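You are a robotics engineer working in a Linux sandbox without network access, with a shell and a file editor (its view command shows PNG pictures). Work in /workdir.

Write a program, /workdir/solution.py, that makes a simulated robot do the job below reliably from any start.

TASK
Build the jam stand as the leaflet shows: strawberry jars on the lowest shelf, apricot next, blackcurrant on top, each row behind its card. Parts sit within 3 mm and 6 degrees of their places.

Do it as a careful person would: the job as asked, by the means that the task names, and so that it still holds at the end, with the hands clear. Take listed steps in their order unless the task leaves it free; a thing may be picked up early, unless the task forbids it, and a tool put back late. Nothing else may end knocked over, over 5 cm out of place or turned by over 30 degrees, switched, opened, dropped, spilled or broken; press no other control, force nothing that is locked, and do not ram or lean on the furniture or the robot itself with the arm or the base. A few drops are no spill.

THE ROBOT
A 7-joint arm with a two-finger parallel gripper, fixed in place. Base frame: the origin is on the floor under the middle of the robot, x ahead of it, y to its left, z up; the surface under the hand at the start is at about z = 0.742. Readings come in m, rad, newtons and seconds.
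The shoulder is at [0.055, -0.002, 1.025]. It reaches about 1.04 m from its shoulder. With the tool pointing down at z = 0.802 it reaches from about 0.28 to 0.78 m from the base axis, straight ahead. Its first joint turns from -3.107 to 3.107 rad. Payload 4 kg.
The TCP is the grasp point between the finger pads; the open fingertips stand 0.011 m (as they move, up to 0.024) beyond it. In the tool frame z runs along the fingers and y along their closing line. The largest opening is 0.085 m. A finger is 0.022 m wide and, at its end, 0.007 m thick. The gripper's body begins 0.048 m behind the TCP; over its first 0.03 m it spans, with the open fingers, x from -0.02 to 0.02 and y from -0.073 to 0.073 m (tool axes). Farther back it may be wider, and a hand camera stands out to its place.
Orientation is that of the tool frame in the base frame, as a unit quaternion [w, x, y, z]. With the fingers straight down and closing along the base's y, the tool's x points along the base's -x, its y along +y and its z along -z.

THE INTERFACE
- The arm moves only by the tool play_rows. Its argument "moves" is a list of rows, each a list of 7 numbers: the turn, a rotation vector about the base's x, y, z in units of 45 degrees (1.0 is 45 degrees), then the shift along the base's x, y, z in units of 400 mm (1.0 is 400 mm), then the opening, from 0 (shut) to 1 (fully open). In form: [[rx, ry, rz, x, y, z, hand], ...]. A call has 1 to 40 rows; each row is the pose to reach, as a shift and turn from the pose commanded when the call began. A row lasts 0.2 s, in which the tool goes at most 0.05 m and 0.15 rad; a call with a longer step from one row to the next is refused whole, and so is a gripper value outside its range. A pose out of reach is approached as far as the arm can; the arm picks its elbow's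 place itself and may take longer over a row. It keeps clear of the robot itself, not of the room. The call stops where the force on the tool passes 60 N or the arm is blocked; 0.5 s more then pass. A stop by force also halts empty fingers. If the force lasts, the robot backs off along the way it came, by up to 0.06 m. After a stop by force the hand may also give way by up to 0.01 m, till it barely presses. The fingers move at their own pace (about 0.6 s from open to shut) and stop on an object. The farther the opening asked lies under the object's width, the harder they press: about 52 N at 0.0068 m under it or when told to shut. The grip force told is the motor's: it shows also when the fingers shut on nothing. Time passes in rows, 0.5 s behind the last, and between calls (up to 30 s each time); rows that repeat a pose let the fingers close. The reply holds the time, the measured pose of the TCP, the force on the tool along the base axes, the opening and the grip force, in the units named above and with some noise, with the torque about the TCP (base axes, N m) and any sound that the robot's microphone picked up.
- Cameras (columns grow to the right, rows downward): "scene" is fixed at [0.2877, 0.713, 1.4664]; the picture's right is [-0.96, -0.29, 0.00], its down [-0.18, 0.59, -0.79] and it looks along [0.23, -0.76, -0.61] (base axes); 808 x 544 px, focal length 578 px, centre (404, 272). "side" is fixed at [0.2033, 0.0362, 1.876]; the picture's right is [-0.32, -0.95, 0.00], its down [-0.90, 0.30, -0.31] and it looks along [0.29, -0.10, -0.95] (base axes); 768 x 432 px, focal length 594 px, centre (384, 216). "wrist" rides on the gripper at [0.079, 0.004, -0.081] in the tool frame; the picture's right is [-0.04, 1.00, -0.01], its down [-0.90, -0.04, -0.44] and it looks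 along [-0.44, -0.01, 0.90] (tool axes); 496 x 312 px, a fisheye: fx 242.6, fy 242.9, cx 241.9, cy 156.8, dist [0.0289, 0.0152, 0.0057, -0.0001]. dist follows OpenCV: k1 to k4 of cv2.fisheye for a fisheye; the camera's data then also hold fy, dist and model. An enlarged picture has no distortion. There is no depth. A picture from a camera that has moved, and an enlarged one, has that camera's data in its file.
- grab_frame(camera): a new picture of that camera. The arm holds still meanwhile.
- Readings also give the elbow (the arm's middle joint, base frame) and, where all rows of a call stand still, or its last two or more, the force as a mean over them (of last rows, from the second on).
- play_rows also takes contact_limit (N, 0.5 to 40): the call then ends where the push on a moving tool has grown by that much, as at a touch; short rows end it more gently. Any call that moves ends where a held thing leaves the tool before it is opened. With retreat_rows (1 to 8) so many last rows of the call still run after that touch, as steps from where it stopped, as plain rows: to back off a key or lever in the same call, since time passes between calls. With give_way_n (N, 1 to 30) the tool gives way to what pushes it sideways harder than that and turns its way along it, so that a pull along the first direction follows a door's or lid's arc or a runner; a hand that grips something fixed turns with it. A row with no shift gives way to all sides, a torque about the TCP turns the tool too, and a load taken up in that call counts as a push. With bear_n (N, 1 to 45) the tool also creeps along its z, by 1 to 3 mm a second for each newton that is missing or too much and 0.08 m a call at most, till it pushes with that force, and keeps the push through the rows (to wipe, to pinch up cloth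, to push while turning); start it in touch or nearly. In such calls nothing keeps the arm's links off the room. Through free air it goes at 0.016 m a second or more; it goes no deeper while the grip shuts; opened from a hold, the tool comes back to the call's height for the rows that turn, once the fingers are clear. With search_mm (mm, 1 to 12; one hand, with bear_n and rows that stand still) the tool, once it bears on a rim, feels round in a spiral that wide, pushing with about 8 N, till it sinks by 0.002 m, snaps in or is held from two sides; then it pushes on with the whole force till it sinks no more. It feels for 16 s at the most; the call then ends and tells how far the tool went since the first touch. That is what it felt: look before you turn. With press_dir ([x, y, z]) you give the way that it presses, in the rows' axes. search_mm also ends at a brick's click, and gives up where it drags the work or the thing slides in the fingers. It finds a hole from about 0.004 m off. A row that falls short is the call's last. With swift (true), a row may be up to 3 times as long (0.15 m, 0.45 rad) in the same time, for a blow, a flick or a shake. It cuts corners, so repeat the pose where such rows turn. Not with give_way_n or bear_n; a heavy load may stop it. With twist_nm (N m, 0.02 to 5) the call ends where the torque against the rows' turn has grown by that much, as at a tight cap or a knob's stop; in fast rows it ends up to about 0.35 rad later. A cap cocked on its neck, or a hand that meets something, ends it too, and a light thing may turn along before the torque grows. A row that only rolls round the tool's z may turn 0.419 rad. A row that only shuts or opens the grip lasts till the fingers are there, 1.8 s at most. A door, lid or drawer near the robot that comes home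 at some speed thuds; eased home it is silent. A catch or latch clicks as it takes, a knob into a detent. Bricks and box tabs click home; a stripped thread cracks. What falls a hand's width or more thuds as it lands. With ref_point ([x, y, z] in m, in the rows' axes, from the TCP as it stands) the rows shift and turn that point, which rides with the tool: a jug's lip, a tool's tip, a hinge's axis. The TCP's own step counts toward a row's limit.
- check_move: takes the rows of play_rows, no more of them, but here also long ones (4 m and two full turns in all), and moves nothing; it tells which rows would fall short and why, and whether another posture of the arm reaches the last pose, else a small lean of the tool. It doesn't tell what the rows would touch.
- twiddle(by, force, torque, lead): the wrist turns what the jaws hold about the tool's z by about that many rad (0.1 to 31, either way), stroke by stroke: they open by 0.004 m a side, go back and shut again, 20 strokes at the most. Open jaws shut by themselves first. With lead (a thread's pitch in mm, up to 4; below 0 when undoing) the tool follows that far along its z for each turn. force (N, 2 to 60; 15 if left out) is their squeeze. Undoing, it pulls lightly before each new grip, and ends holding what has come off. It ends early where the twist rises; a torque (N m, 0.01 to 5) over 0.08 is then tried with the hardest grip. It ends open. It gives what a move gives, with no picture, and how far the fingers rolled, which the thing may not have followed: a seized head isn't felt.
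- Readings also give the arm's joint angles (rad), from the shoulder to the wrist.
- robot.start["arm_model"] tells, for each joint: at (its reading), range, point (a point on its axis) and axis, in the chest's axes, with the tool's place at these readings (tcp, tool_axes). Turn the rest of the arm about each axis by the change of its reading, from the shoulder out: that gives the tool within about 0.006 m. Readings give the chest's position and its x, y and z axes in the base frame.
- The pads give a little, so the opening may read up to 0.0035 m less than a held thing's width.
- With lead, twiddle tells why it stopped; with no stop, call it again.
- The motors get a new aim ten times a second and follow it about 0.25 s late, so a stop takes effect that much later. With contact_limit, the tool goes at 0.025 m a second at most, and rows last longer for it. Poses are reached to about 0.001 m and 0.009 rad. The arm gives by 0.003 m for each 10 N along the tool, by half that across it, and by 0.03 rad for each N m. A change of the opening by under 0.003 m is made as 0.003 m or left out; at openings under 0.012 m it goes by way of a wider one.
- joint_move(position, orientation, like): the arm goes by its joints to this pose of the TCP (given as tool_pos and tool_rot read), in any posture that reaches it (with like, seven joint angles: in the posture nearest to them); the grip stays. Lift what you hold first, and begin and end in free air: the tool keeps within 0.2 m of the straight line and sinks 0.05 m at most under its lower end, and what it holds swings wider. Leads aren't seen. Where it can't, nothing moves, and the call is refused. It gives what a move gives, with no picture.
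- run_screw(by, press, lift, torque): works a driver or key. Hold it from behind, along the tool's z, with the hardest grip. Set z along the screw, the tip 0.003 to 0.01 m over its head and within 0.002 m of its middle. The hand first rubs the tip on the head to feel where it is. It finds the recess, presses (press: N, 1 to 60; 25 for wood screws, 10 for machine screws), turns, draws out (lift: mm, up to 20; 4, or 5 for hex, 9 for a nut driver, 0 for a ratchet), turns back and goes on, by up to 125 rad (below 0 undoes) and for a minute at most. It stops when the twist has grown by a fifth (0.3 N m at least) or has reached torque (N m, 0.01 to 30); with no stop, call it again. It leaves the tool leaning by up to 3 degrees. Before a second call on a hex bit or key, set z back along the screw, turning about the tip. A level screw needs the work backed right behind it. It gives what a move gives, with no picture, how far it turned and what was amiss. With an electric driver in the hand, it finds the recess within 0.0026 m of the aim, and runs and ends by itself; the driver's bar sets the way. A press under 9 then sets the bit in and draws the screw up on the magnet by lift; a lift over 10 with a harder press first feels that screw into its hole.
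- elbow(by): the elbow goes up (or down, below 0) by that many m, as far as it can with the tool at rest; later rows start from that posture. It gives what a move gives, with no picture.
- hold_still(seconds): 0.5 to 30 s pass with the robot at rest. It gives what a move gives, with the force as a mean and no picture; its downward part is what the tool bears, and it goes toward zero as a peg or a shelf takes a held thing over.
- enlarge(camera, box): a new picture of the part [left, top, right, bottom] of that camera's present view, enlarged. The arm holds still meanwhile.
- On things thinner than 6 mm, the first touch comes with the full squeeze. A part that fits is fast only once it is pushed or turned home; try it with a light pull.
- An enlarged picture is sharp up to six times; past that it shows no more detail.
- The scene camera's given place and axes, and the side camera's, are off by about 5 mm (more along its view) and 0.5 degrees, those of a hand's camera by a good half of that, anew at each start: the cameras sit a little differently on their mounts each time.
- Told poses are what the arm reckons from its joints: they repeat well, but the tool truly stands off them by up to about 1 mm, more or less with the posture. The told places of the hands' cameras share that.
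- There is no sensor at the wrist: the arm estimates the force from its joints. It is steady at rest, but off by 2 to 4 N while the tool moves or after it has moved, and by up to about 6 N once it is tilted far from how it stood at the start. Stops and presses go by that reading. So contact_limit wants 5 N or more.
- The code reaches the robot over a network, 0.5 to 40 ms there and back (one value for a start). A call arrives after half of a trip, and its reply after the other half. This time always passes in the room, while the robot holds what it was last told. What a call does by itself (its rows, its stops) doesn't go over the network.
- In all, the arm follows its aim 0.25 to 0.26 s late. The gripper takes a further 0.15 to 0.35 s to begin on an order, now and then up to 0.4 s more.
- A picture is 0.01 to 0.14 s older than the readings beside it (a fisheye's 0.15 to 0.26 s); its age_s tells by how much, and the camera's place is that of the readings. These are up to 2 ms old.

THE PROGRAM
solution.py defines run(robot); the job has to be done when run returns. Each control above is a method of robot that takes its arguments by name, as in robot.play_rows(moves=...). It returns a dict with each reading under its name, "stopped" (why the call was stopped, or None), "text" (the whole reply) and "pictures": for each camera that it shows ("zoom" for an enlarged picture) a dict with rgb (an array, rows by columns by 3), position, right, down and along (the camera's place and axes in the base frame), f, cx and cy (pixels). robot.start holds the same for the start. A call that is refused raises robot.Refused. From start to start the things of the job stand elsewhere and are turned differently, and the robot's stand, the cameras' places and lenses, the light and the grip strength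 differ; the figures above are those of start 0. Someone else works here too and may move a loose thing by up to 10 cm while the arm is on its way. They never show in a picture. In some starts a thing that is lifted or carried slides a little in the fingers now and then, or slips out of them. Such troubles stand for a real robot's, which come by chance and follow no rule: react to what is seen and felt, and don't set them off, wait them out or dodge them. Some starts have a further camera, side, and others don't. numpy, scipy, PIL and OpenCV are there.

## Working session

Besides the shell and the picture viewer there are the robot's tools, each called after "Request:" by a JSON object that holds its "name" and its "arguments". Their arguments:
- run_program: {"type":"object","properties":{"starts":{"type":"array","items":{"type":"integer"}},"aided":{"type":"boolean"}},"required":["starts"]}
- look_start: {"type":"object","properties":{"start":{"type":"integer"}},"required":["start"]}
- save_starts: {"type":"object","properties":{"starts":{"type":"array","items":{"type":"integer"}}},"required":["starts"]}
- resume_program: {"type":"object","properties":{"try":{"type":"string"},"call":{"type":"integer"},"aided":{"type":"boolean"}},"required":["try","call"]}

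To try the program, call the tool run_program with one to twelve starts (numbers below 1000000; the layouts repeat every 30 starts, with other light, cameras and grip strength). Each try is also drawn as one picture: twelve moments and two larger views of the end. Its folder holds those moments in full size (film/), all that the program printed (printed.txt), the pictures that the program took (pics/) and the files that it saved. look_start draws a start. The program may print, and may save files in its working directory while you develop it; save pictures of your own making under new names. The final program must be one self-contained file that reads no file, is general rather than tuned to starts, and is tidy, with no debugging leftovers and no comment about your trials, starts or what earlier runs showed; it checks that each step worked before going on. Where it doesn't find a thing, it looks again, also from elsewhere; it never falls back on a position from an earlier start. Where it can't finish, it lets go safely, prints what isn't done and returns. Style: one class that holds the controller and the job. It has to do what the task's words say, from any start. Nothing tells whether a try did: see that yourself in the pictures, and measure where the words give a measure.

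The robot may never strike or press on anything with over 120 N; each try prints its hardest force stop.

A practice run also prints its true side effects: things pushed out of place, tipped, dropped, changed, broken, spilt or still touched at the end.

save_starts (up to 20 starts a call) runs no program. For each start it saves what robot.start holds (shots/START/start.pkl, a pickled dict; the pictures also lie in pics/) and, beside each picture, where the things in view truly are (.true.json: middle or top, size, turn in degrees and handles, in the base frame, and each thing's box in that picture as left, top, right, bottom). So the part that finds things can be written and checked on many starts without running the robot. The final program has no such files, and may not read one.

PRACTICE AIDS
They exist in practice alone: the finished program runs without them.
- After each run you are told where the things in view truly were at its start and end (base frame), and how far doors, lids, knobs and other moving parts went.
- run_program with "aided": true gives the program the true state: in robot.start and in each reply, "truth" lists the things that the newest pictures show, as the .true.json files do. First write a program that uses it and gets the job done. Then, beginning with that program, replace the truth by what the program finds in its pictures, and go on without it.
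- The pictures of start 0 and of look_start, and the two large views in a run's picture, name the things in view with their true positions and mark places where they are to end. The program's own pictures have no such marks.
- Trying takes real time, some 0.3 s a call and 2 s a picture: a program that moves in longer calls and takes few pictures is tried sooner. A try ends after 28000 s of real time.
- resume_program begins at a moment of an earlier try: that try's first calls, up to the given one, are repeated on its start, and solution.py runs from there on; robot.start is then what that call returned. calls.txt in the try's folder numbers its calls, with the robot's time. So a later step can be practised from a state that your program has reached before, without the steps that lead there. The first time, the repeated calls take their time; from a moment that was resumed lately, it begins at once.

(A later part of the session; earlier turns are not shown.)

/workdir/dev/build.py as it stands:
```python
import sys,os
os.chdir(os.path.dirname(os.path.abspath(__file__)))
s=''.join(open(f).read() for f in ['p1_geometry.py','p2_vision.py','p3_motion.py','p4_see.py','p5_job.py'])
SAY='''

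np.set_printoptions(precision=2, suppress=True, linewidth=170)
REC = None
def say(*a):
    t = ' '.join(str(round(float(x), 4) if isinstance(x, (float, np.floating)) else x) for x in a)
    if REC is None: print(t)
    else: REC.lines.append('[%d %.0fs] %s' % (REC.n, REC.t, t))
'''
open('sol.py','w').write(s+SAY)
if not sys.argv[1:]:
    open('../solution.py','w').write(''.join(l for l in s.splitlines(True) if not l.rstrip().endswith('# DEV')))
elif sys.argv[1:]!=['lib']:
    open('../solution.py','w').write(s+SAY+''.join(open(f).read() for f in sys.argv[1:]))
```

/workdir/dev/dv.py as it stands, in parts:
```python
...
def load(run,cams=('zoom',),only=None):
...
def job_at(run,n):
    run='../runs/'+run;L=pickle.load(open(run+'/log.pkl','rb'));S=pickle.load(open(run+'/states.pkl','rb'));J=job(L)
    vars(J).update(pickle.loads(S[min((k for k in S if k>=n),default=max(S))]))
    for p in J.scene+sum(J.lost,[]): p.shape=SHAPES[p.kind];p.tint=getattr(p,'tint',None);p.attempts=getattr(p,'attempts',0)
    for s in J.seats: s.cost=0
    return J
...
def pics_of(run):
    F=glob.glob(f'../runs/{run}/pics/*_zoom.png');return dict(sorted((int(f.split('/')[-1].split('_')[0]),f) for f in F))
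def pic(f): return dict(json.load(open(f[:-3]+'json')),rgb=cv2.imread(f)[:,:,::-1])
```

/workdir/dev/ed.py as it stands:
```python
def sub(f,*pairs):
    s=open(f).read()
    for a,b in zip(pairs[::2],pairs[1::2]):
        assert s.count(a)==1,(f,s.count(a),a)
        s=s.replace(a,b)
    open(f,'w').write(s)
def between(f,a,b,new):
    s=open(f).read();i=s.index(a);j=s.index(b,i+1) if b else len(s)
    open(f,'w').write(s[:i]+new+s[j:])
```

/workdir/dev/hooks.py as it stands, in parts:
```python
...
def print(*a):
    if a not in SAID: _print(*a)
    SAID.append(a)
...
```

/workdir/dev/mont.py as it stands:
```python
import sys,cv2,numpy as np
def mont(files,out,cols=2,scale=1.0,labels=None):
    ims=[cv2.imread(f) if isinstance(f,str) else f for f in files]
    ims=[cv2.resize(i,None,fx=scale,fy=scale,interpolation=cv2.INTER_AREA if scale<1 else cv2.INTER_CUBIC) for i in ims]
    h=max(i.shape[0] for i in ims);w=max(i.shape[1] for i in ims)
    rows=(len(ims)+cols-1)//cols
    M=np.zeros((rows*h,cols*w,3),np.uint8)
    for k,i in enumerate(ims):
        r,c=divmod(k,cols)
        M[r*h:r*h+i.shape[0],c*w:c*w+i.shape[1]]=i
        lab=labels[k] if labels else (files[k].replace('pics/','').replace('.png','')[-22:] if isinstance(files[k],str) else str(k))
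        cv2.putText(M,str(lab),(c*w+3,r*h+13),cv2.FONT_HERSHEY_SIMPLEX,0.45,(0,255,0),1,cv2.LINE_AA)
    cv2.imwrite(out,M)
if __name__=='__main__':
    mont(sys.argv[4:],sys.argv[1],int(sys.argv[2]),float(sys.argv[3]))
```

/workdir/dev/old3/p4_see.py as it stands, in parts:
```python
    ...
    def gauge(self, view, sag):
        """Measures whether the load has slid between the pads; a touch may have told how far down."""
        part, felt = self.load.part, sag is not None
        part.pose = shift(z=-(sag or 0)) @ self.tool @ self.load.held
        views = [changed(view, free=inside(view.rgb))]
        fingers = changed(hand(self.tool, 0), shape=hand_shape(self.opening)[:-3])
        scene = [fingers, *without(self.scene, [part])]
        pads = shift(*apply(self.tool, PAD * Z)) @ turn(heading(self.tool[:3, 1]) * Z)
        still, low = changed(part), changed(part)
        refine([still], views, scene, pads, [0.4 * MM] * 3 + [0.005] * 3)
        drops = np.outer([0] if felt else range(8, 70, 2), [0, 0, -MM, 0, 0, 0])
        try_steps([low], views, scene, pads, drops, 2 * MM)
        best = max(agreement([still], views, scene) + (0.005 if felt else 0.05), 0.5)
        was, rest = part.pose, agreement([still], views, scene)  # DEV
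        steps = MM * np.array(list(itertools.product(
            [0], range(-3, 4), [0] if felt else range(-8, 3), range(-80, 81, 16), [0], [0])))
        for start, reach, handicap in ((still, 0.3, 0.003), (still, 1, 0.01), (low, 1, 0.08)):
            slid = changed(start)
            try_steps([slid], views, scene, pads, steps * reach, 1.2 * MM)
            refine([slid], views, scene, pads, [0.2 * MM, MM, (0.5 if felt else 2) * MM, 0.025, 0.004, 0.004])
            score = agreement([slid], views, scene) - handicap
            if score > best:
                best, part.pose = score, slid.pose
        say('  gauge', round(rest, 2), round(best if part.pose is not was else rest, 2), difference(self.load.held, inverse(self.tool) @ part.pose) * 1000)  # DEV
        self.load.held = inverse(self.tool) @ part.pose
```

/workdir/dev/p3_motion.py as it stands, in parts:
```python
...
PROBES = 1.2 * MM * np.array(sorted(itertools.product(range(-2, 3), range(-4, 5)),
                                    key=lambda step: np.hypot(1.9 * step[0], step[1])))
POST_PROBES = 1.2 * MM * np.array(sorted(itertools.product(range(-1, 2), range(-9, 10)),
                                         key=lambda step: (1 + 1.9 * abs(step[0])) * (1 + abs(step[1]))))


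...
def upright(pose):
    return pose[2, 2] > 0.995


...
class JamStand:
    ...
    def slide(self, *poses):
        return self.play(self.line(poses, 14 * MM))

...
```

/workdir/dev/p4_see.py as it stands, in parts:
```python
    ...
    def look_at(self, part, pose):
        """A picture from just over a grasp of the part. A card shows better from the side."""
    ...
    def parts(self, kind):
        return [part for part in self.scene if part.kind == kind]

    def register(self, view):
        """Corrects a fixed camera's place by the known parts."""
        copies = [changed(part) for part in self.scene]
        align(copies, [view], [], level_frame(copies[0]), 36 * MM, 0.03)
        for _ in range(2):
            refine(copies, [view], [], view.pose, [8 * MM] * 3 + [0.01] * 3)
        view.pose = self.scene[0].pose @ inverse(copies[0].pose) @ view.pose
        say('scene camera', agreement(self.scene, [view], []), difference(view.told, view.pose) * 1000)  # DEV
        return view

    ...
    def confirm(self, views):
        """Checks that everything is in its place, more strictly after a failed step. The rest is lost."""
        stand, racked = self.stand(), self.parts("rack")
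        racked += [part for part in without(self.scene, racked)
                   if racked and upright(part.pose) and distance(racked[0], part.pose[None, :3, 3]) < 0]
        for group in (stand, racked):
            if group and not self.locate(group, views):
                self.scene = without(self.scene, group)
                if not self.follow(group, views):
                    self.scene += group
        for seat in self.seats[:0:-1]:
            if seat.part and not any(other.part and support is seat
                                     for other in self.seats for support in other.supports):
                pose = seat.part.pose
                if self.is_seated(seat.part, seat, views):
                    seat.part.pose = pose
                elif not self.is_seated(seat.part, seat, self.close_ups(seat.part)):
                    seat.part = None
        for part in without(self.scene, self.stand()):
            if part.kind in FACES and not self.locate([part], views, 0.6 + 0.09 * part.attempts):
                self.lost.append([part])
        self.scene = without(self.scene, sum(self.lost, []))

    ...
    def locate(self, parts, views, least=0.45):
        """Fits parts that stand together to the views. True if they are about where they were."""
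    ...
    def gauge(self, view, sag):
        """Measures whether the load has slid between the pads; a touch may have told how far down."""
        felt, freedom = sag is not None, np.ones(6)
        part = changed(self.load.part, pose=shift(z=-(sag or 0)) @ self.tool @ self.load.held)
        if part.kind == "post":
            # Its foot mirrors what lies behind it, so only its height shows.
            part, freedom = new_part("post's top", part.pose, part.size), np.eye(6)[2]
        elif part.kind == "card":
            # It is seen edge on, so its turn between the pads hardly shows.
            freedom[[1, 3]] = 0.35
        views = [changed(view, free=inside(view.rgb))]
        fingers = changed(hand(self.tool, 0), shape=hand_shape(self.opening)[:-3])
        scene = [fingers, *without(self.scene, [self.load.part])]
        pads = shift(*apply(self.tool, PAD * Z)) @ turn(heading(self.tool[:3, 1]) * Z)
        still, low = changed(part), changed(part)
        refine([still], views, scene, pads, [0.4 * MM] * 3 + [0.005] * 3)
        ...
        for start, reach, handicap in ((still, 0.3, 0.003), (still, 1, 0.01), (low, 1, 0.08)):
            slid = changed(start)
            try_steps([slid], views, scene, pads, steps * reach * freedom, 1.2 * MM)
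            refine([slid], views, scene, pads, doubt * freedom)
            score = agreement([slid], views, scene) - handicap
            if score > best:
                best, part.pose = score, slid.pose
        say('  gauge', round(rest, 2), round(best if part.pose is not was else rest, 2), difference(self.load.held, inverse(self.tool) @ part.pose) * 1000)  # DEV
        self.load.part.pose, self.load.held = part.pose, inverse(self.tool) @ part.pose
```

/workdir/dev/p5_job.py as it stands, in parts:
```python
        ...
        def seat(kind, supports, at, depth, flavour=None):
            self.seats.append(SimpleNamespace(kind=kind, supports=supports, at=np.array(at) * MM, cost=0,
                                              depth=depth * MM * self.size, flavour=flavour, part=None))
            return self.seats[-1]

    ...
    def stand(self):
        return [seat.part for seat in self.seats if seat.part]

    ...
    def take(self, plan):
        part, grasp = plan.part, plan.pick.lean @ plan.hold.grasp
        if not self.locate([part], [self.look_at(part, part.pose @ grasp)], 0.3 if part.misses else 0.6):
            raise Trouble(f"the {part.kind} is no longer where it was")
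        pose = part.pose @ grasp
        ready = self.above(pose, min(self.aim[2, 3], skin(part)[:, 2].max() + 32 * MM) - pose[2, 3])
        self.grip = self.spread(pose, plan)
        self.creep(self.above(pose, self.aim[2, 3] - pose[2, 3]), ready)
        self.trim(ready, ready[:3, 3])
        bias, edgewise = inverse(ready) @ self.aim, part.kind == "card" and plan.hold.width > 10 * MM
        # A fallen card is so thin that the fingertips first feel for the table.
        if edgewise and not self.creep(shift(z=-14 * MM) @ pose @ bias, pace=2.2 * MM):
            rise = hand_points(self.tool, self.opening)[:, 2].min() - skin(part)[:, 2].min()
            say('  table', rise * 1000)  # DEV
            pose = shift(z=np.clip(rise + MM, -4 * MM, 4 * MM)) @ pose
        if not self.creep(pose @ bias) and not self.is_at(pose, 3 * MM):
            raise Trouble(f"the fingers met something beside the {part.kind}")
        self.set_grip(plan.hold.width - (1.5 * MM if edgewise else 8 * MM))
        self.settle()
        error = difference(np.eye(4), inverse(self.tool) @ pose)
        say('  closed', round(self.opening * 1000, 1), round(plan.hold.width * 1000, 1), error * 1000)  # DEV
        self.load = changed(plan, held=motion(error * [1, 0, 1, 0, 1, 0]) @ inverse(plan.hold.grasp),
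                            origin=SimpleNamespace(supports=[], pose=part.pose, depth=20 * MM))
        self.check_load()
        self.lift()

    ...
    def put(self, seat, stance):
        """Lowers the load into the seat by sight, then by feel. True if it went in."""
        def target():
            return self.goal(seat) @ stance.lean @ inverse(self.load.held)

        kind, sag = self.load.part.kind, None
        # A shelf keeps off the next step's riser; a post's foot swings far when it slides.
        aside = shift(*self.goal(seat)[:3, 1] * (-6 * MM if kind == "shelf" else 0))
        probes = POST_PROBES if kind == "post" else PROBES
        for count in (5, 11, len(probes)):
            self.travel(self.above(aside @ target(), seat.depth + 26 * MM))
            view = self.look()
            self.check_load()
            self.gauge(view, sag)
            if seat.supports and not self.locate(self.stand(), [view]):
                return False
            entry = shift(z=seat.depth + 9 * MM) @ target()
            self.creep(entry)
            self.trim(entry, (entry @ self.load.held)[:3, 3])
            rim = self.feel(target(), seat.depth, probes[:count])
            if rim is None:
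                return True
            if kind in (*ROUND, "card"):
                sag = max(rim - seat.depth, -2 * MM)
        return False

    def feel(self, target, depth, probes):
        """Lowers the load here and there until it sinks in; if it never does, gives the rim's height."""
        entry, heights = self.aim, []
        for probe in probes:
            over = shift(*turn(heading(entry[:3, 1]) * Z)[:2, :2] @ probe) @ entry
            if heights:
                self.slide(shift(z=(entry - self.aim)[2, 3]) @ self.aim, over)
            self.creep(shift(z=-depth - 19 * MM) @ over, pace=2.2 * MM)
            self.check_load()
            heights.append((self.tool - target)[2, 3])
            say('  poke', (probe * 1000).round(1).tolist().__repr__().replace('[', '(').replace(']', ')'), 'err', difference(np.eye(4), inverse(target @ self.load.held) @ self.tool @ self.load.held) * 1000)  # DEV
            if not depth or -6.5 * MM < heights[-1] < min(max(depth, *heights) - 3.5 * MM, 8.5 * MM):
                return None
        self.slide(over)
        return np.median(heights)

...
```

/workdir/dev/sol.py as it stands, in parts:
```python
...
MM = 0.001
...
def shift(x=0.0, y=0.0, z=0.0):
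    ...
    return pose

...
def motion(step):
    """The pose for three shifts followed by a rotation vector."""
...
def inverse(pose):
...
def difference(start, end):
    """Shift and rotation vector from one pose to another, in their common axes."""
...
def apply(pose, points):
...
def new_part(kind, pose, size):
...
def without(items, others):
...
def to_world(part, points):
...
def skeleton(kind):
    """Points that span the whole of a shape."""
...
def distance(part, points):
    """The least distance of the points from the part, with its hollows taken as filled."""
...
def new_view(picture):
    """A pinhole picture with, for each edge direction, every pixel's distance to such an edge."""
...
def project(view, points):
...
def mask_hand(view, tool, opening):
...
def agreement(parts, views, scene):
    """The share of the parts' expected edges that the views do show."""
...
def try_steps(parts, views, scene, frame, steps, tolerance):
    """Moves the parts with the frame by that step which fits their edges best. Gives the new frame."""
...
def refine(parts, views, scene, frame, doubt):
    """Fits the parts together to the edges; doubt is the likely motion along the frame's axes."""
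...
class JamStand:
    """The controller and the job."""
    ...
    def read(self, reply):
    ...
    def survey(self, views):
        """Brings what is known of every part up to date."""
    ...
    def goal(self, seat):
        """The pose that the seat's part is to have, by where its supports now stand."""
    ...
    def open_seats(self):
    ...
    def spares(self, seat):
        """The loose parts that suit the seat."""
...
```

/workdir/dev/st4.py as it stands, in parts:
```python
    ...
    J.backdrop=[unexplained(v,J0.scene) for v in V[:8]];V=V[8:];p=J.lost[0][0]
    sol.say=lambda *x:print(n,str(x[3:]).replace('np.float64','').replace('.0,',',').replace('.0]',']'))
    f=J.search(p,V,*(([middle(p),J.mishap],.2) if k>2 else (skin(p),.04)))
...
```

View /workdir/dev/a.png

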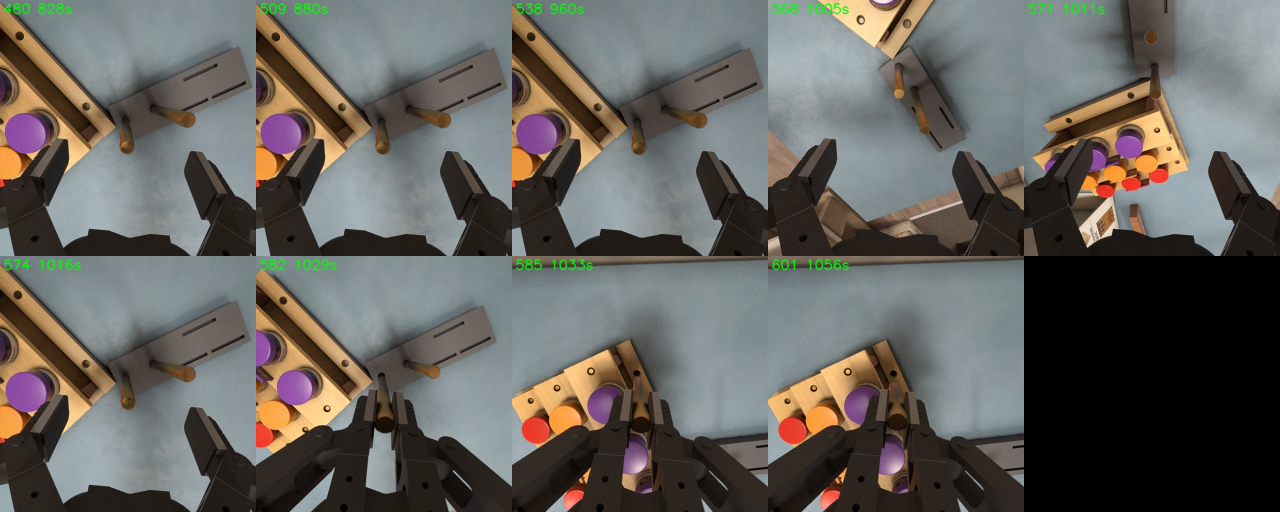

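```bash
cd /workdir/dev; export OMP_NUM_THREADS=1 OPENBLAS_NUM_THREADS=1; cat > mkun.py <<'E'
# makes res.py and un_<start>.pkl: memory of an unlogged run, rebuilt from its first tour, with k seats filled
from dv import *
import base64,zlib
sol.say=lambda *a:None
run,k=sys.argv[1],int(sys.argv[2]);s=int(run.split('start')[1])
st=pickle.load(open(f'../shots/{s%30}/start.pkl','rb'));st['pictures']={'scene':pic(f'../runs/{run}/pics/000_scene.png')}
br=job_at('026_start56',317).brackets;J=JamStand(SimpleNamespace(start=st))
V=[new_view(pic(f)) for f in list(pics_of(run).values())[:8]]
for v in V: mask_hand(v,v.told@inverse(motion(np.mean(br,0))),.085)
J.survey(V)
for q in J.open_seats()[:k]: q.part=J.spares(q)[0];q.part.pose=J.goal(q)
st['pictures']['scene']['rgb']=None
S={k:x for k,x in vars(J).items() if k in('table','size','mount','scene','seats','spots')}
t=open('res116.py').read().split('"');t[1]=base64.b64encode(zlib.compress(pickle.dumps((st,S)))).decode();open('res.py','w').write('"'.join(t))
J.brackets=br;pickle.dump(vars(J),open(f'un_{s}.pkl','wb'))
E
python3 mkun.py 036_start124 17; echo 'JamStand.ROUNDS = 5' > few.py; python3 build.py hooks.py res.py few.py; sed -n '455,482p' ../runs/036_start124/calls.txt | awk '{printf "%s%s:%d ", $1, substr($4,1,1), $2}'; echo; ls ../runs/036_start124/pics | grep -c zoom.png; grep -c enlarge ../runs/036_start124/calls.txt; python3 - <<'E'
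from dv import *
F=list(pics_of('036_start124'));C=[int(l.split()[0]) for l in open('../runs/036_start124/calls.txt') if 'enlarge' in l]
print([(f,c) for f,c in zip(F,C) if 470<f<485 or 570<f<630])
E
```

```text
455e:785 456p:787 457h:788 458e:788 459p:802 460h:803 461e:803 462p:804 463p:809 464h:810 465e:810 466p:812 467h:813 468e:813 469p:815 470h:816 471e:816 472p:818 473h:819 474e:819 475p:824 476h:825 477e:825 478p:827 479h:828 480e:828 481p:831 482h:832 
217
217
[(476, 430), (480, 433), (484, 437), (571, 521), (574, 524), (582, 532), (585, 535), (601, 550), (628, 577)]
```

Request:
{"name": "resume_program", "arguments": {"try": "036_start124", "call": 433}}

```text
start 124: the program ran to its end; ended at 1179 s after 231 calls; force stops 0; side effects: none; picture: runs/037_start124/film.png
truly, at the start (base frame, m): jam stand base middle [0.52, 0.514, 0.752], turned -104.0 degrees; stepped side middle [0.311, 0.328, 0.788], turned -141.0 degrees; sign post middle [0.617, 0.344, 0.831], turned 137.0 degrees; stepped side middle [0.293, 0.237, 0.788], turned -135.0 degrees; sign post middle [0.662, 0.315, 0.831], turned -156.0 degrees; jar shelf middle [0.021, 0.421, 0.742], turned -40.0 degrees; flavour card middle [0.701, 0.262, 0.762], turned 147.0 degrees; strawberry jam jar middle [0.46, 0.156, 0.756], turned -24.0 degrees; strawberry jam jar middle [0.585, 0.001, 0.756], turned -16.0 degrees; strawberry jam jar middle [0.613, 0.228, 0.756], turned -34.0 degrees; jar shelf middle [0.096, 0.488, 0.742], turned -41.0 degrees; flavour card middle [0.756, 0.283, 0.762], turned 147.0 degrees; apricot jam jar middle [0.408, 0.116, 0.756], turned -47.0 degrees; apricot jam jar middle [0.481, 0.086, 0.756], turned -56.0 degrees; apricot jam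 jar middle [0.639, 0.066, 0.756], turned -33.0 degrees; jar shelf middle [0.251, 0.501, 0.742], turned 144.0 degrees
truly, at the end (base frame, m): jam stand base middle [0.521, 0.514, 0.752], turned -105.0 degrees; stepped side middle [0.541, 0.623, 0.796], turned -105.0 degrees; sign post middle [0.976, 0.262, 0.741], turned 135.0 degrees; stepped side middle [0.485, 0.408, 0.796], turned -105.0 degrees; sign post middle [0.662, 0.313, 0.831], turned -155.0 degrees; jar shelf middle [0.45, 0.532, 0.783], turned -105.0 degrees; flavour card middle [0.427, 0.537, 0.795], turned -105.0 degrees; strawberry jam jar middle [0.439, 0.466, 0.802], turned -19.0 degrees; strawberry jam jar middle [0.456, 0.53, 0.802], turned 39.0 degrees; strawberry jam jar middle [0.473, 0.595, 0.802], turned 11.0 degrees; jar shelf middle [0.512, 0.515, 0.813], turned -105.0 degrees; flavour card middle [0.489, 0.521, 0.825], turned -105.0 degrees; apricot jam jar middle [0.501, 0.45, 0.833], turned -17.0 degrees; apricot jam jar middle [0.518, 0.514, 0.833], turned -20.0 degrees; apricot jam jar middle [0.535, 0.578, 0.833], turned 12.0 degrees; jar shelf middle [0.575, 0.499, 0.843], turned -105.0 degrees
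Looking again: the post is no longer where it was.
Looking again: the post does not sit right.
Looking again: the post is not in the hand as it should be.
Not done: post, post, sign
real 454 cpu 118
```

```bash
cd /workdir/dev; cp final_d.py ../solution.py; grep -E "post|rack|gauge|poke|closed" ../runs/037_start124/trace.txt | sed 's/np.float64//g; s/ [0-9]*s\]//' | tr -s ' ' | cut -c1-120 | head -60
```

```text
[25 locate rack 3 0.85 [-0.45 -0.12 -1.37]
[25 locate post 1 0.8 [-0.22 0.25 -0. ]
[25 locate post 1 0.85 [ 0.02 0.3 -0. ]
[25 post None seat cost 4.86 [ 0. 0. 142.05] pitch 20
[28 locate post 1 0.56 [ 0.5 0.79 -110.98]
[28 TROUBLE the post is no longer where it was
[53 locate rack 3 0.85 [ 0.08 -0.19 0.34]
[53 locate post 1 0.78 [-0. 0.12 -0. ]
[53 locate post 1 0.86 [-0.02 0.17 -0. ]
[53 post None seat cost 4.86 [ 0. 0. 142.05] pitch 20
[56 locate post 1 0.59 [ 0.35 0.48 -97.92]
[56 TROUBLE the post is no longer where it was
[81 locate rack 3 0.84 [ 0.22 -0.15 1.03]
[81 locate post 1 0.8 [ 0.01 -0.07 -0. ]
[81 locate post 1 0.85 [-0.03 -0.14 -0. ]
[81 post None seat cost 4.86 [ 0. 0. 142.05] pitch 20
[84 locate post 1 0.51 [ 0.58 1.09 -0. ]
[84 TROUBLE the post is no longer where it was
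[110 locate rack 3 0.85 [ 0.1 0.15 -0.27]
[110 locate post 1 0.77 [ 0.06 -0.05 -0. ]
[110 locate post 1 0.89 [-0.06 0.08 0. ]
[110 search post 8 ((0.67), 42, [618.0, 344.0, 837.0], [0.0, -0.0, 1.0]) ((0.65), 40, [618.0, 344.0, 830.0], [0.0, 0.0, 
[116 search post 2 ((0.44), 4, [619.0, 342.0, 828.0], [0.03, -0.0, 1.0]) ((0.43), 3, [618.0, 342.0, 828.0], [0.02, -0.0,
[116 post None seat cost 4.48 [ 0. 0. 142.05] pitch 22
[119 locate post 1 0.54 [ 0.82 0.17 -0.15]
[127 closed 12.9 12.9 [-1.52 0.56 -0.16 -3.61 8. -4.73]
[130 gauge 0.41 0.7 [ 1.16 0.08 -2.86 -0.05 -0.24 -0.02]
[133 gauge 0.72 0.72 [-0. 0. 0. 0. 0. 0.]
[139 poke (0.0, 0.0) err [-2.25 0.35 26.2 1.22 9.71 -0.89]
[141 poke (0.0, -1.2) err [ 0.4 0.2 26.19 0.54 5.82 1.2 ]
[143 poke (0.0, 1.2) err [-2.44 0.63 26.29 2.09 5.4 -1.06]
[145 poke (-1.2, 0.0) err [-2.08 -0.98 26.22 -1.96 13. 0.24]
[147 poke (1.2, 0.0) err [-1.41 0.73 26.08 -2.22 4.54 -0.25]
[151 gauge 0.2 0.2 [-0.12 0. 0.32 -0. -0. 0. ]
[157 poke (0.0, 0.0) err [ 0.25 0.4 25.53 -0.84 2.13 0.44]
[159 poke (0.0, -1.2) err [ 1.18 0.01 25.74 -2.23 4.54 0.7 ]
[161 poke (0.0, 1.2) err [-1.49 -0.4 25.24 -2.23 4.54 0.7 ]
[163 poke (-1.2, 0.0) err [-0.33 -1.19 25.14 -2.23 4.54 0.7 ]
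[165 poke (1.2, 0.0) err [-0.34 1.92 25.25 -2.07 6.53 -1.29]
[167 poke (0.0, -2.4) err [ 2.74 0.47 24.94 3.37 2.64 -0.88]
[169 poke (0.0, 2.4) err [-1.64 0.98 24.94 3.11 3.09 -2.27]
[171 poke (0.0, -3.6) err [ 2.94 0.68 8.77 0.5 9.91 -3.74]
[173 poke (0.0, 3.6) err [-3.58 0.78 6.85 4.14 6.89 -2.46]
[178 locate post 1 0.36 [-4.48 -5.57 97.99]
[184 locate post 1 0.26 [ 1.01 -0.03 -0. ]
[184 TROUBLE the post does not sit right
[211 locate rack 2 0.86 [-0.4 -1.48 11.37]
[211 locate post 1 0.85 [-0.07 -0.01 0. ]
[211 locate post 1 0.42 [ -19.22 -11.63 -191.97]
[211 search post 8 ((0.53), 11, [609.0, 498.0, 824.0], [1.0, 0.0, 0.0]) ((0.5), 10, [619.0, 523.0, 776.0], [1.0, 0.0, -0
[217 search post 2 ((0.38), 1, [612.0, 410.0, 826.0], [0.11, 0.0, 0.99])
[217 post None seat cost 3.79 [ 0. 0. 142.05] pitch 26
[220 locate post 1 0.31 [ -9.4 -10.44 266.89]
[228 closed 5.3 12.9 [ 0.06 -0.15 -0.16 2.99 -5.53 -1.96]
[228 TROUBLE the post is not in the hand as it should be
```

```bash
cd /workdir/dev; export OMP_NUM_THREADS=1 OPENBLAS_NUM_THREADS=1; python3 - <<'E'
from dv import *
L=pickle.load(open('../runs/037_start124/log.pkl','rb'));S=pickle.load(open('../runs/037_start124/states.pkl','rb'))
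E=[i for i,l in enumerate(L) if l[0]=='enlarge'];F=dict(zip(E[::-1],list(pics_of('037_start124').values())[::-1]));ims=[];lab=[]
for n in (133,151,178):
    im=pic(F[n])['rgb'][:,:,::-1];ims.append(cv2.resize(im[170:370,160:340],None,fx=2,fy=2,interpolation=cv2.INTER_CUBIC));lab.append(str(n))
mont(ims,'a.png',3,1,lab)
J=JamStand.__new__(JamStand);vars(J).update(pickle.loads(S[151]));G=J.goal(J.load.seat)
print('tool axes in seat frame',(inverse(G)@J.tool)[:3,:3].T.round(2).tolist())
for i in (139,157,167,169,170,171,172,173,174,175): r=L[i][2];print(i,(apply(inverse(G),np.array(r['tool_pos']))*1000).round(1),r['contact_force'],r['moment'],r['grip_width'],r['grasp_force'],(r['stopped'] or '')[:18],r.get('sound',''))
E
```

```text
tool axes in seat frame [[-0.66, 0.66, 0.37], [0.71, 0.71, -0.0], [-0.26, 0.26, -0.93]]
139 [  1.7  -1.6 177. ] [-0.1, 0.9, 3.4] [-0.29, 0.1, 0.03] 0.0129 24.0 stopped in row 9:  
157 [  3.2  -2.3 176.7] [-0.1, 1.2, 2.6] [-0.35, -0.08, -0.04] 0.0129 24.1 stopped in row 9:  
167 [  4.6  -4.5 176.1] [0.7, 0.6, 1.7] [-0.2, -0.02, 0.03] 0.0129 24.5 stopped in row 9:  
169 [  1.9  -1.1 176.1] [0.1, 0.8, 2.0] [-0.28, 0.08, 0.06] 0.0129 24.4 stopped in row 9:  
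170 [  6.   -5.6 186.5] [-1.7, 0.1, 2.0] [-0.08, -0.21, 0.0] 0.0129 24.7  
171 [  5.9  -5.  159.9] [0.6, 0.5, 1.0] [-0.19, -0.07, 0.02] 0.0129 25.0 stopped in row 18: 
172 [  0.9  -0.1 187. ] [-0.8, -0.3, 0.8] [-0.06, -0.17, 0.0] 0.0129 24.4  
173 [  0.7  -0.3 158. ] [-0.4, 0.1, 1.4] [-0.09, -0.11, 0.06] 0.0129 25.1 stopped in row 18: 
174 [  0.8  -0.3 158.1] [-0.1, -0.2, 0.7] [-0.08, -0.12, -0.01] 0.0287 0.0  
175 [  3.8  -2.4 220. ] [0.6, 1.2, 0.7] [-0.28, -0.04, 0.06] 0.0287 0.1  
```

View /workdir/dev/a.png

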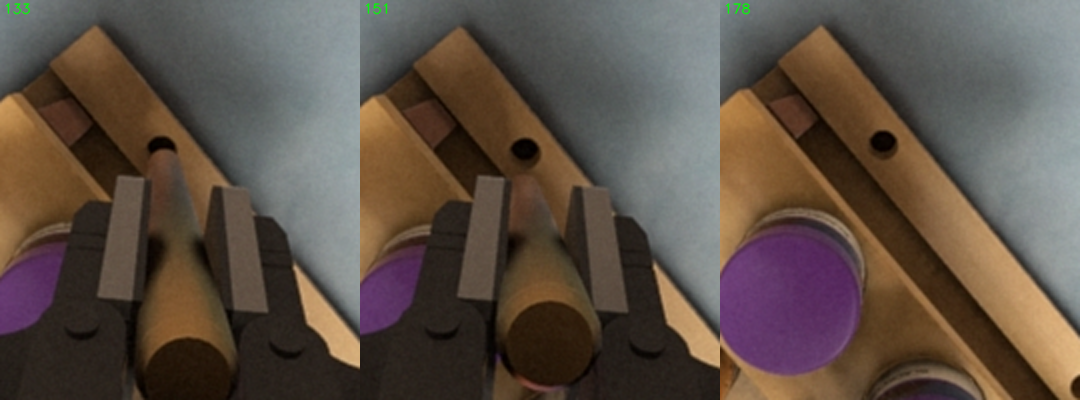

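```bash
cd /workdir/dev; export OMP_NUM_THREADS=1 OPENBLAS_NUM_THREADS=1
python3 - <<'E'
from dv import *
import re,os
first=[];multi=[]
for d in sorted(glob.glob('../runs/0[123]*')):
    run=d.split('/')[-1]
    if run<'016' or not os.path.exists(d+'/trace.txt'): continue
    T=open(d+'/trace.txt').read()
    for m in re.finditer(r'post None seat cost .*? pitch (\d+)\n(.*?)(?= cost |TROUBLE|\Z)',T,re.S):
        H=[float(x.split()[2]) for x in re.findall(r'poke .*? err \[(.*?)\]',m[2])];g=re.findall(r'\[(\d+) \d+s\]   gauge (\S+) (\S+)',m[2])
        if len(H)==1: first.append(H[0])
        elif H: print(run,'pitch',m[1],len(H),[round(h) for h in H[:2]+H[-2:]],' '.join(':'.join(x) for x in g))
print(len(first),np.percentile(first,[0,5,50,95,100]))
E
```

```text
016_start18 pitch 1 3 [23, 23, 23, 0] 397:0.82:0.82 400:0.76:0.76
016_start22 pitch 1 8 [25, 25, 23, -8] 389:0.73:0.73 392:0.63:0.71 407:0.68:0.7
016_start29 pitch 10 2 [24, 0, 24, 0] 436:0.72:0.72 439:0.7:0.7
020_start41 pitch 50 11 [24, 24, 26, 0] 630:0.63:0.79 645:0.78:0.79
022_start52 pitch 1 4 [22, 22, 22, -1] 574:0.66:0.66 577:0.34:0.63
026_start55 pitch 1 33 [25, 25, 26, 4] 545:0.62:0.69 548:0.52:0.76 566:0.77:0.77 593:0.78:0.78
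026_start56 pitch 20 45 [24, 24, 24, 24] 615:0.72:0.72 630:0.72:0.72 657:0.76:0.76
026_start56 pitch 20 33 [24, 24, 24, 3] 801:0.77:0.77 818:0.76:0.76 848:0.74:0.74
027_start57 pitch 1 16 [23, 24, 23, -1] 577:0.38:0.71 580:0.21:0.68 598:0.71:0.71
031_start3 pitch 10 11 [21, 20, 22, -3] 553:0.28:0.28 559:0.37:0.37 577:0.25:0.25
031_start6 pitch 10 2 [21, -2, 21, -2] 522:0.24:0.68 525:0.74:0.74
032_start3 pitch 10 13 [21, 21, 23, -3] 123:0.2:0.2 129:0.36:0.36 144:0.29:0.29
035_start43 pitch 50 3 [23, 24, 24, 1] 565:0.43:0.43
037_start124 pitch 22 14 [26, 26, 9, 7] 130:0.41:0.7 133:0.72:0.72 151:0.2:0.2
13 [-1.41  -0.606  0.99   1.898  2.33 ]
```

```bash
cd /workdir/dev; export OMP_NUM_THREADS=1 OPENBLAS_NUM_THREADS=1; python3 - <<'E'
from dv import *
for run in ('016_start18','016_start22','026_start55','026_start56','027_start57','031_start3','031_start6','037_start124'):
    L=pickle.load(open(f'../runs/{run}/log.pkl','rb'));R={}
    for n,kw,r in L:
        if n=='play_rows' and r['grasp_force']>5: R.setdefault(int(np.digitize(r['grip_width'],[.007,.0135,.018,.03,.047])),[]).append(r['grasp_force'])
    print(run,{('card','post','side','sign','jar','shelf')[k]:round(float(np.median(v))) for k,v in sorted(R.items())})
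E
```

```text
016_start18 {'card': 16, 'post': 13, 'side': 14, 'sign': 19, 'jar': 20, 'shelf': 20}
016_start22 {'card': 44, 'post': 38, 'side': 38, 'sign': 47, 'jar': 41, 'shelf': 47}
026_start55 {'card': 40, 'post': 43, 'side': 35, 'sign': 43, 'jar': 43, 'shelf': 43}
026_start56 {'card': 70, 'post': 57, 'side': 52, 'sign': 74, 'jar': 73, 'shelf': 73}
027_start57 {'card': 24, 'post': 18, 'side': 22, 'sign': 27, 'jar': 27, 'shelf': 27}
031_start3 {'card': 34, 'post': 30, 'side': 28, 'sign': 31, 'jar': 37, 'shelf': 37}
031_start6 {'card': 40, 'post': 31, 'side': 40, 'sign': 44, 'jar': 39, 'shelf': 40}
037_start124 {'post': 24}
```

```bash
cd /workdir/dev; export OMP_NUM_THREADS=1 OPENBLAS_NUM_THREADS=1; mkdir -p old6; cp p?_*.py old6/; python3 - <<'E'
from ed import *
sub('p3_motion.py','''POST_PROBES = 1.2 * MM * np.array(sorted(itertools.product(range(-1, 2), range(-9, 10)),
                                         key=lambda step: (1 + 1.9 * abs(step[0])) * (1 + abs(step[1]))))
''','''POST_PROBES = 1.2 * MM * np.array(sorted(itertools.product(range(-2, 3), range(-9, 10)),
                                         key=lambda step: (1 + step[0] ** 2) * (2 + abs(step[1])))[:70])
''')
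sub('p4_see.py','''        stand, racked = self.stand(), self.parts("rack")
        racked += [part for part in without(self.scene, racked)
                   if racked and upright(part.pose) and distance(racked[0], part.pose[None, :3, 3]) < 0]
        for group in (stand, racked):
''','''        for group in (self.stand(), self.racked()):
''','''    def register(self, view):''','''    def racked(self):
        """The rack with the parts that stand in it."""
        racks = self.parts("rack")
        return racks + [part for part, rack in itertools.product(without(self.scene, racks), racks)
                        if upright(part.pose) and distance(rack, part.pose[None, :3, 3]) < 0]

    def register(self, view):''',
'''            part, freedom = new_part("post's top", part.pose, part.size), np.eye(6)[2]
''','''            part, freedom = new_part("post's top", part.pose, part.size), np.eye(6)[2] * (not felt)
''',
'''        self.load.part.pose, self.load.held = part.pose, inverse(self.tool) @ part.pose
''','''        self.load.held = inverse(self.tool) @ part.pose
        if self.load.part.kind == "post":
            self.follow_swing(views, scene, shift(z=6 * MM) @ pads, felt)
        self.load.part.pose = self.tool @ self.load.held

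    def follow_swing(self, views, scene, pivot, felt):
        """A touch at its foot may swing a post between the pads; its top shows by how much."""
        load, swings = self.load, np.outer(np.linspace(-0.15, 0.15, 31), np.eye(6)[3])
        known = felt and load.top is not None
        top = new_part("post's top", self.tool @ (load.top if known else load.held), load.part.size)
        try_steps([top], views, scene, pivot, swings, MM)
        refine([top], views, scene, pivot, [0.5 * MM, 0, 0, 0.03, 0, 0])
        seen = inverse(self.tool) @ top.pose if agreement([top], views, scene) > 0.55 else None
        say('  swing', round(agreement([top], views, scene), 2), known and seen is not None and round(1000 * difference(load.top, seen)[4]))  # DEV
        if known and seen is not None:
            load.held = seen @ inverse(load.top) @ load.held
        load.top = seen
''')
sub('p5_job.py','''        if not self.locate([part], [self.look_at(part, part.pose @ grasp)], 0.3 if part.misses else 0.6):
''','''        views, racked = [self.look_at(part, part.pose @ grasp)], self.racked()
        # A shiny post shows poorly, but its rack vouches for it.
        vouched = part.kind == "post" and not without([part], racked) and self.locate(racked, views, 0.6)
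        if not self.locate([part], views, 0.3 if part.misses or vouched else 0.6):
''','(1.5 * MM if edgewise else 8 * MM)','(1.5 * MM if edgewise else 14 * MM)',
'''pose=part.pose, depth=20 * MM))''','''pose=part.pose, depth=20 * MM), top=None)''',
'''        # A shelf keeps off the next step's riser; a post's foot swings far when it slides.
''','''        # A shelf keeps off the next step's riser; a post is looked at after every touch.
''',
'''        probes = POST_PROBES if kind == "post" else PROBES
        for count in (5, 11, len(probes)):
''','''        for probes in POST_PROBES[:, None] if kind == "post" else (PROBES[:5], PROBES[:11], PROBES):
''','probes[:count])','probes)',
'''                sag = max(rim - seat.depth, -2 * MM)
''','''                sag = max(rim - seat.depth, -2 * MM) if rim > seat.depth - 6 * MM else 0
''',
'''            if heights:
                self.slide(''','''            if probe.any():
                self.slide(''',
'''3.5 * MM, 8.5 * MM)''','''3.5 * MM, 6 * MM)''')
E
python3 build.py lib; python3 - <<'E'
from dv import *
import re,os
def restore(run,n):
    L=pickle.load(open(f'../runs/{run}/log.pkl','rb'));S=pickle.load(open(f'../runs/{run}/states.pkl','rb'))
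    E=[i for i,l in enumerate(L) if l[0]=='enlarge'];F=dict(zip(E[::-1],list(pics_of(run).values())[::-1]))
    J=JamStand.__new__(JamStand);vars(J).update(pickle.loads(S[n]));v=new_view(pic(F[n]));v.pose=v.told@J.mount;return J,v
sol.say=lambda *a:a[0]=='  swing' and print(*a[1:],end='; ');ims=[]
for run,ns in (('037_start124',(133,151)),('026_start56',(615,630,657)),('026_start56',(801,818,848)),('026_start55',(548,566,593)),('027_start57',(580,598)),('016_start22',(392,407)),('031_start3',(559,577))):
    load=None;print(run,end=': ')
    for n in ns:
        J,v=restore(run,n)
        if load: J.load.held,J.load.top=load.held,load.top
        J.gauge(v,0 if load else None);load=J.load
        if run[:3]=='037':
            im=cv2.resize(v.rgb[170:370,160:340,::-1],None,fx=2,fy=2,interpolation=cv2.INTER_CUBIC);P=skeleton('post');P=P[(P[:,2]<.001)|(P[:,2]>.169)]
            for q in project(v,to_world(J.load.part,P)): cv2.circle(im,tuple(int(a) for a in (q-[160,170])*2+1),1,(0,255,0),-1)
            ims.append(im)
    print()
mont(ims,'a.png',2,1,['133','151'])
R={}
for d in sorted(glob.glob('../runs/0[23]*/trace.txt')):
    for m in re.finditer(r'\] (\w+) \w+ seat cost .*?\n(.*?)(?=\n[^\n]* cost |TROUBLE|\Z)',open(d).read(),re.S):
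        H=[float(x.split()[2]) for x in re.findall(r'poke .*? err \[(.*?)\]',m[2])]
        if H and H[-1]<8.6: R.setdefault(m[1],[]).append(H[-1])
for k,h in R.items(): print(k,len(h),np.sort(h)[-4:])
E
```

```text
037_start124: 0.72 False; 0.77 -115; 
026_start56: 0.76 False; 0.75 -26; 0.76 5; 
026_start56: 0.77 False; 0.74 -4; 0.77 6; 
026_start55: 0.77 False; 0.77 -3; 0.78 3; 
027_start57: 0.71 False; 0.75 24; 
016_start22: 0.66 False; 0.68 -5; 
031_start3: 0.39 False; 0.33 False; 
side 50 [0.58 0.6  0.65 2.77]
shelf 72 [0.67 0.93 4.29 7.22]
jar 224 [2.23 2.44 2.45 3.04]
card 62 [0.88 1.43 4.36 4.55]
post 33 [3.05 3.57 4.13 6.85]
sign 15 [0.52 0.72 1.13 1.29]
```

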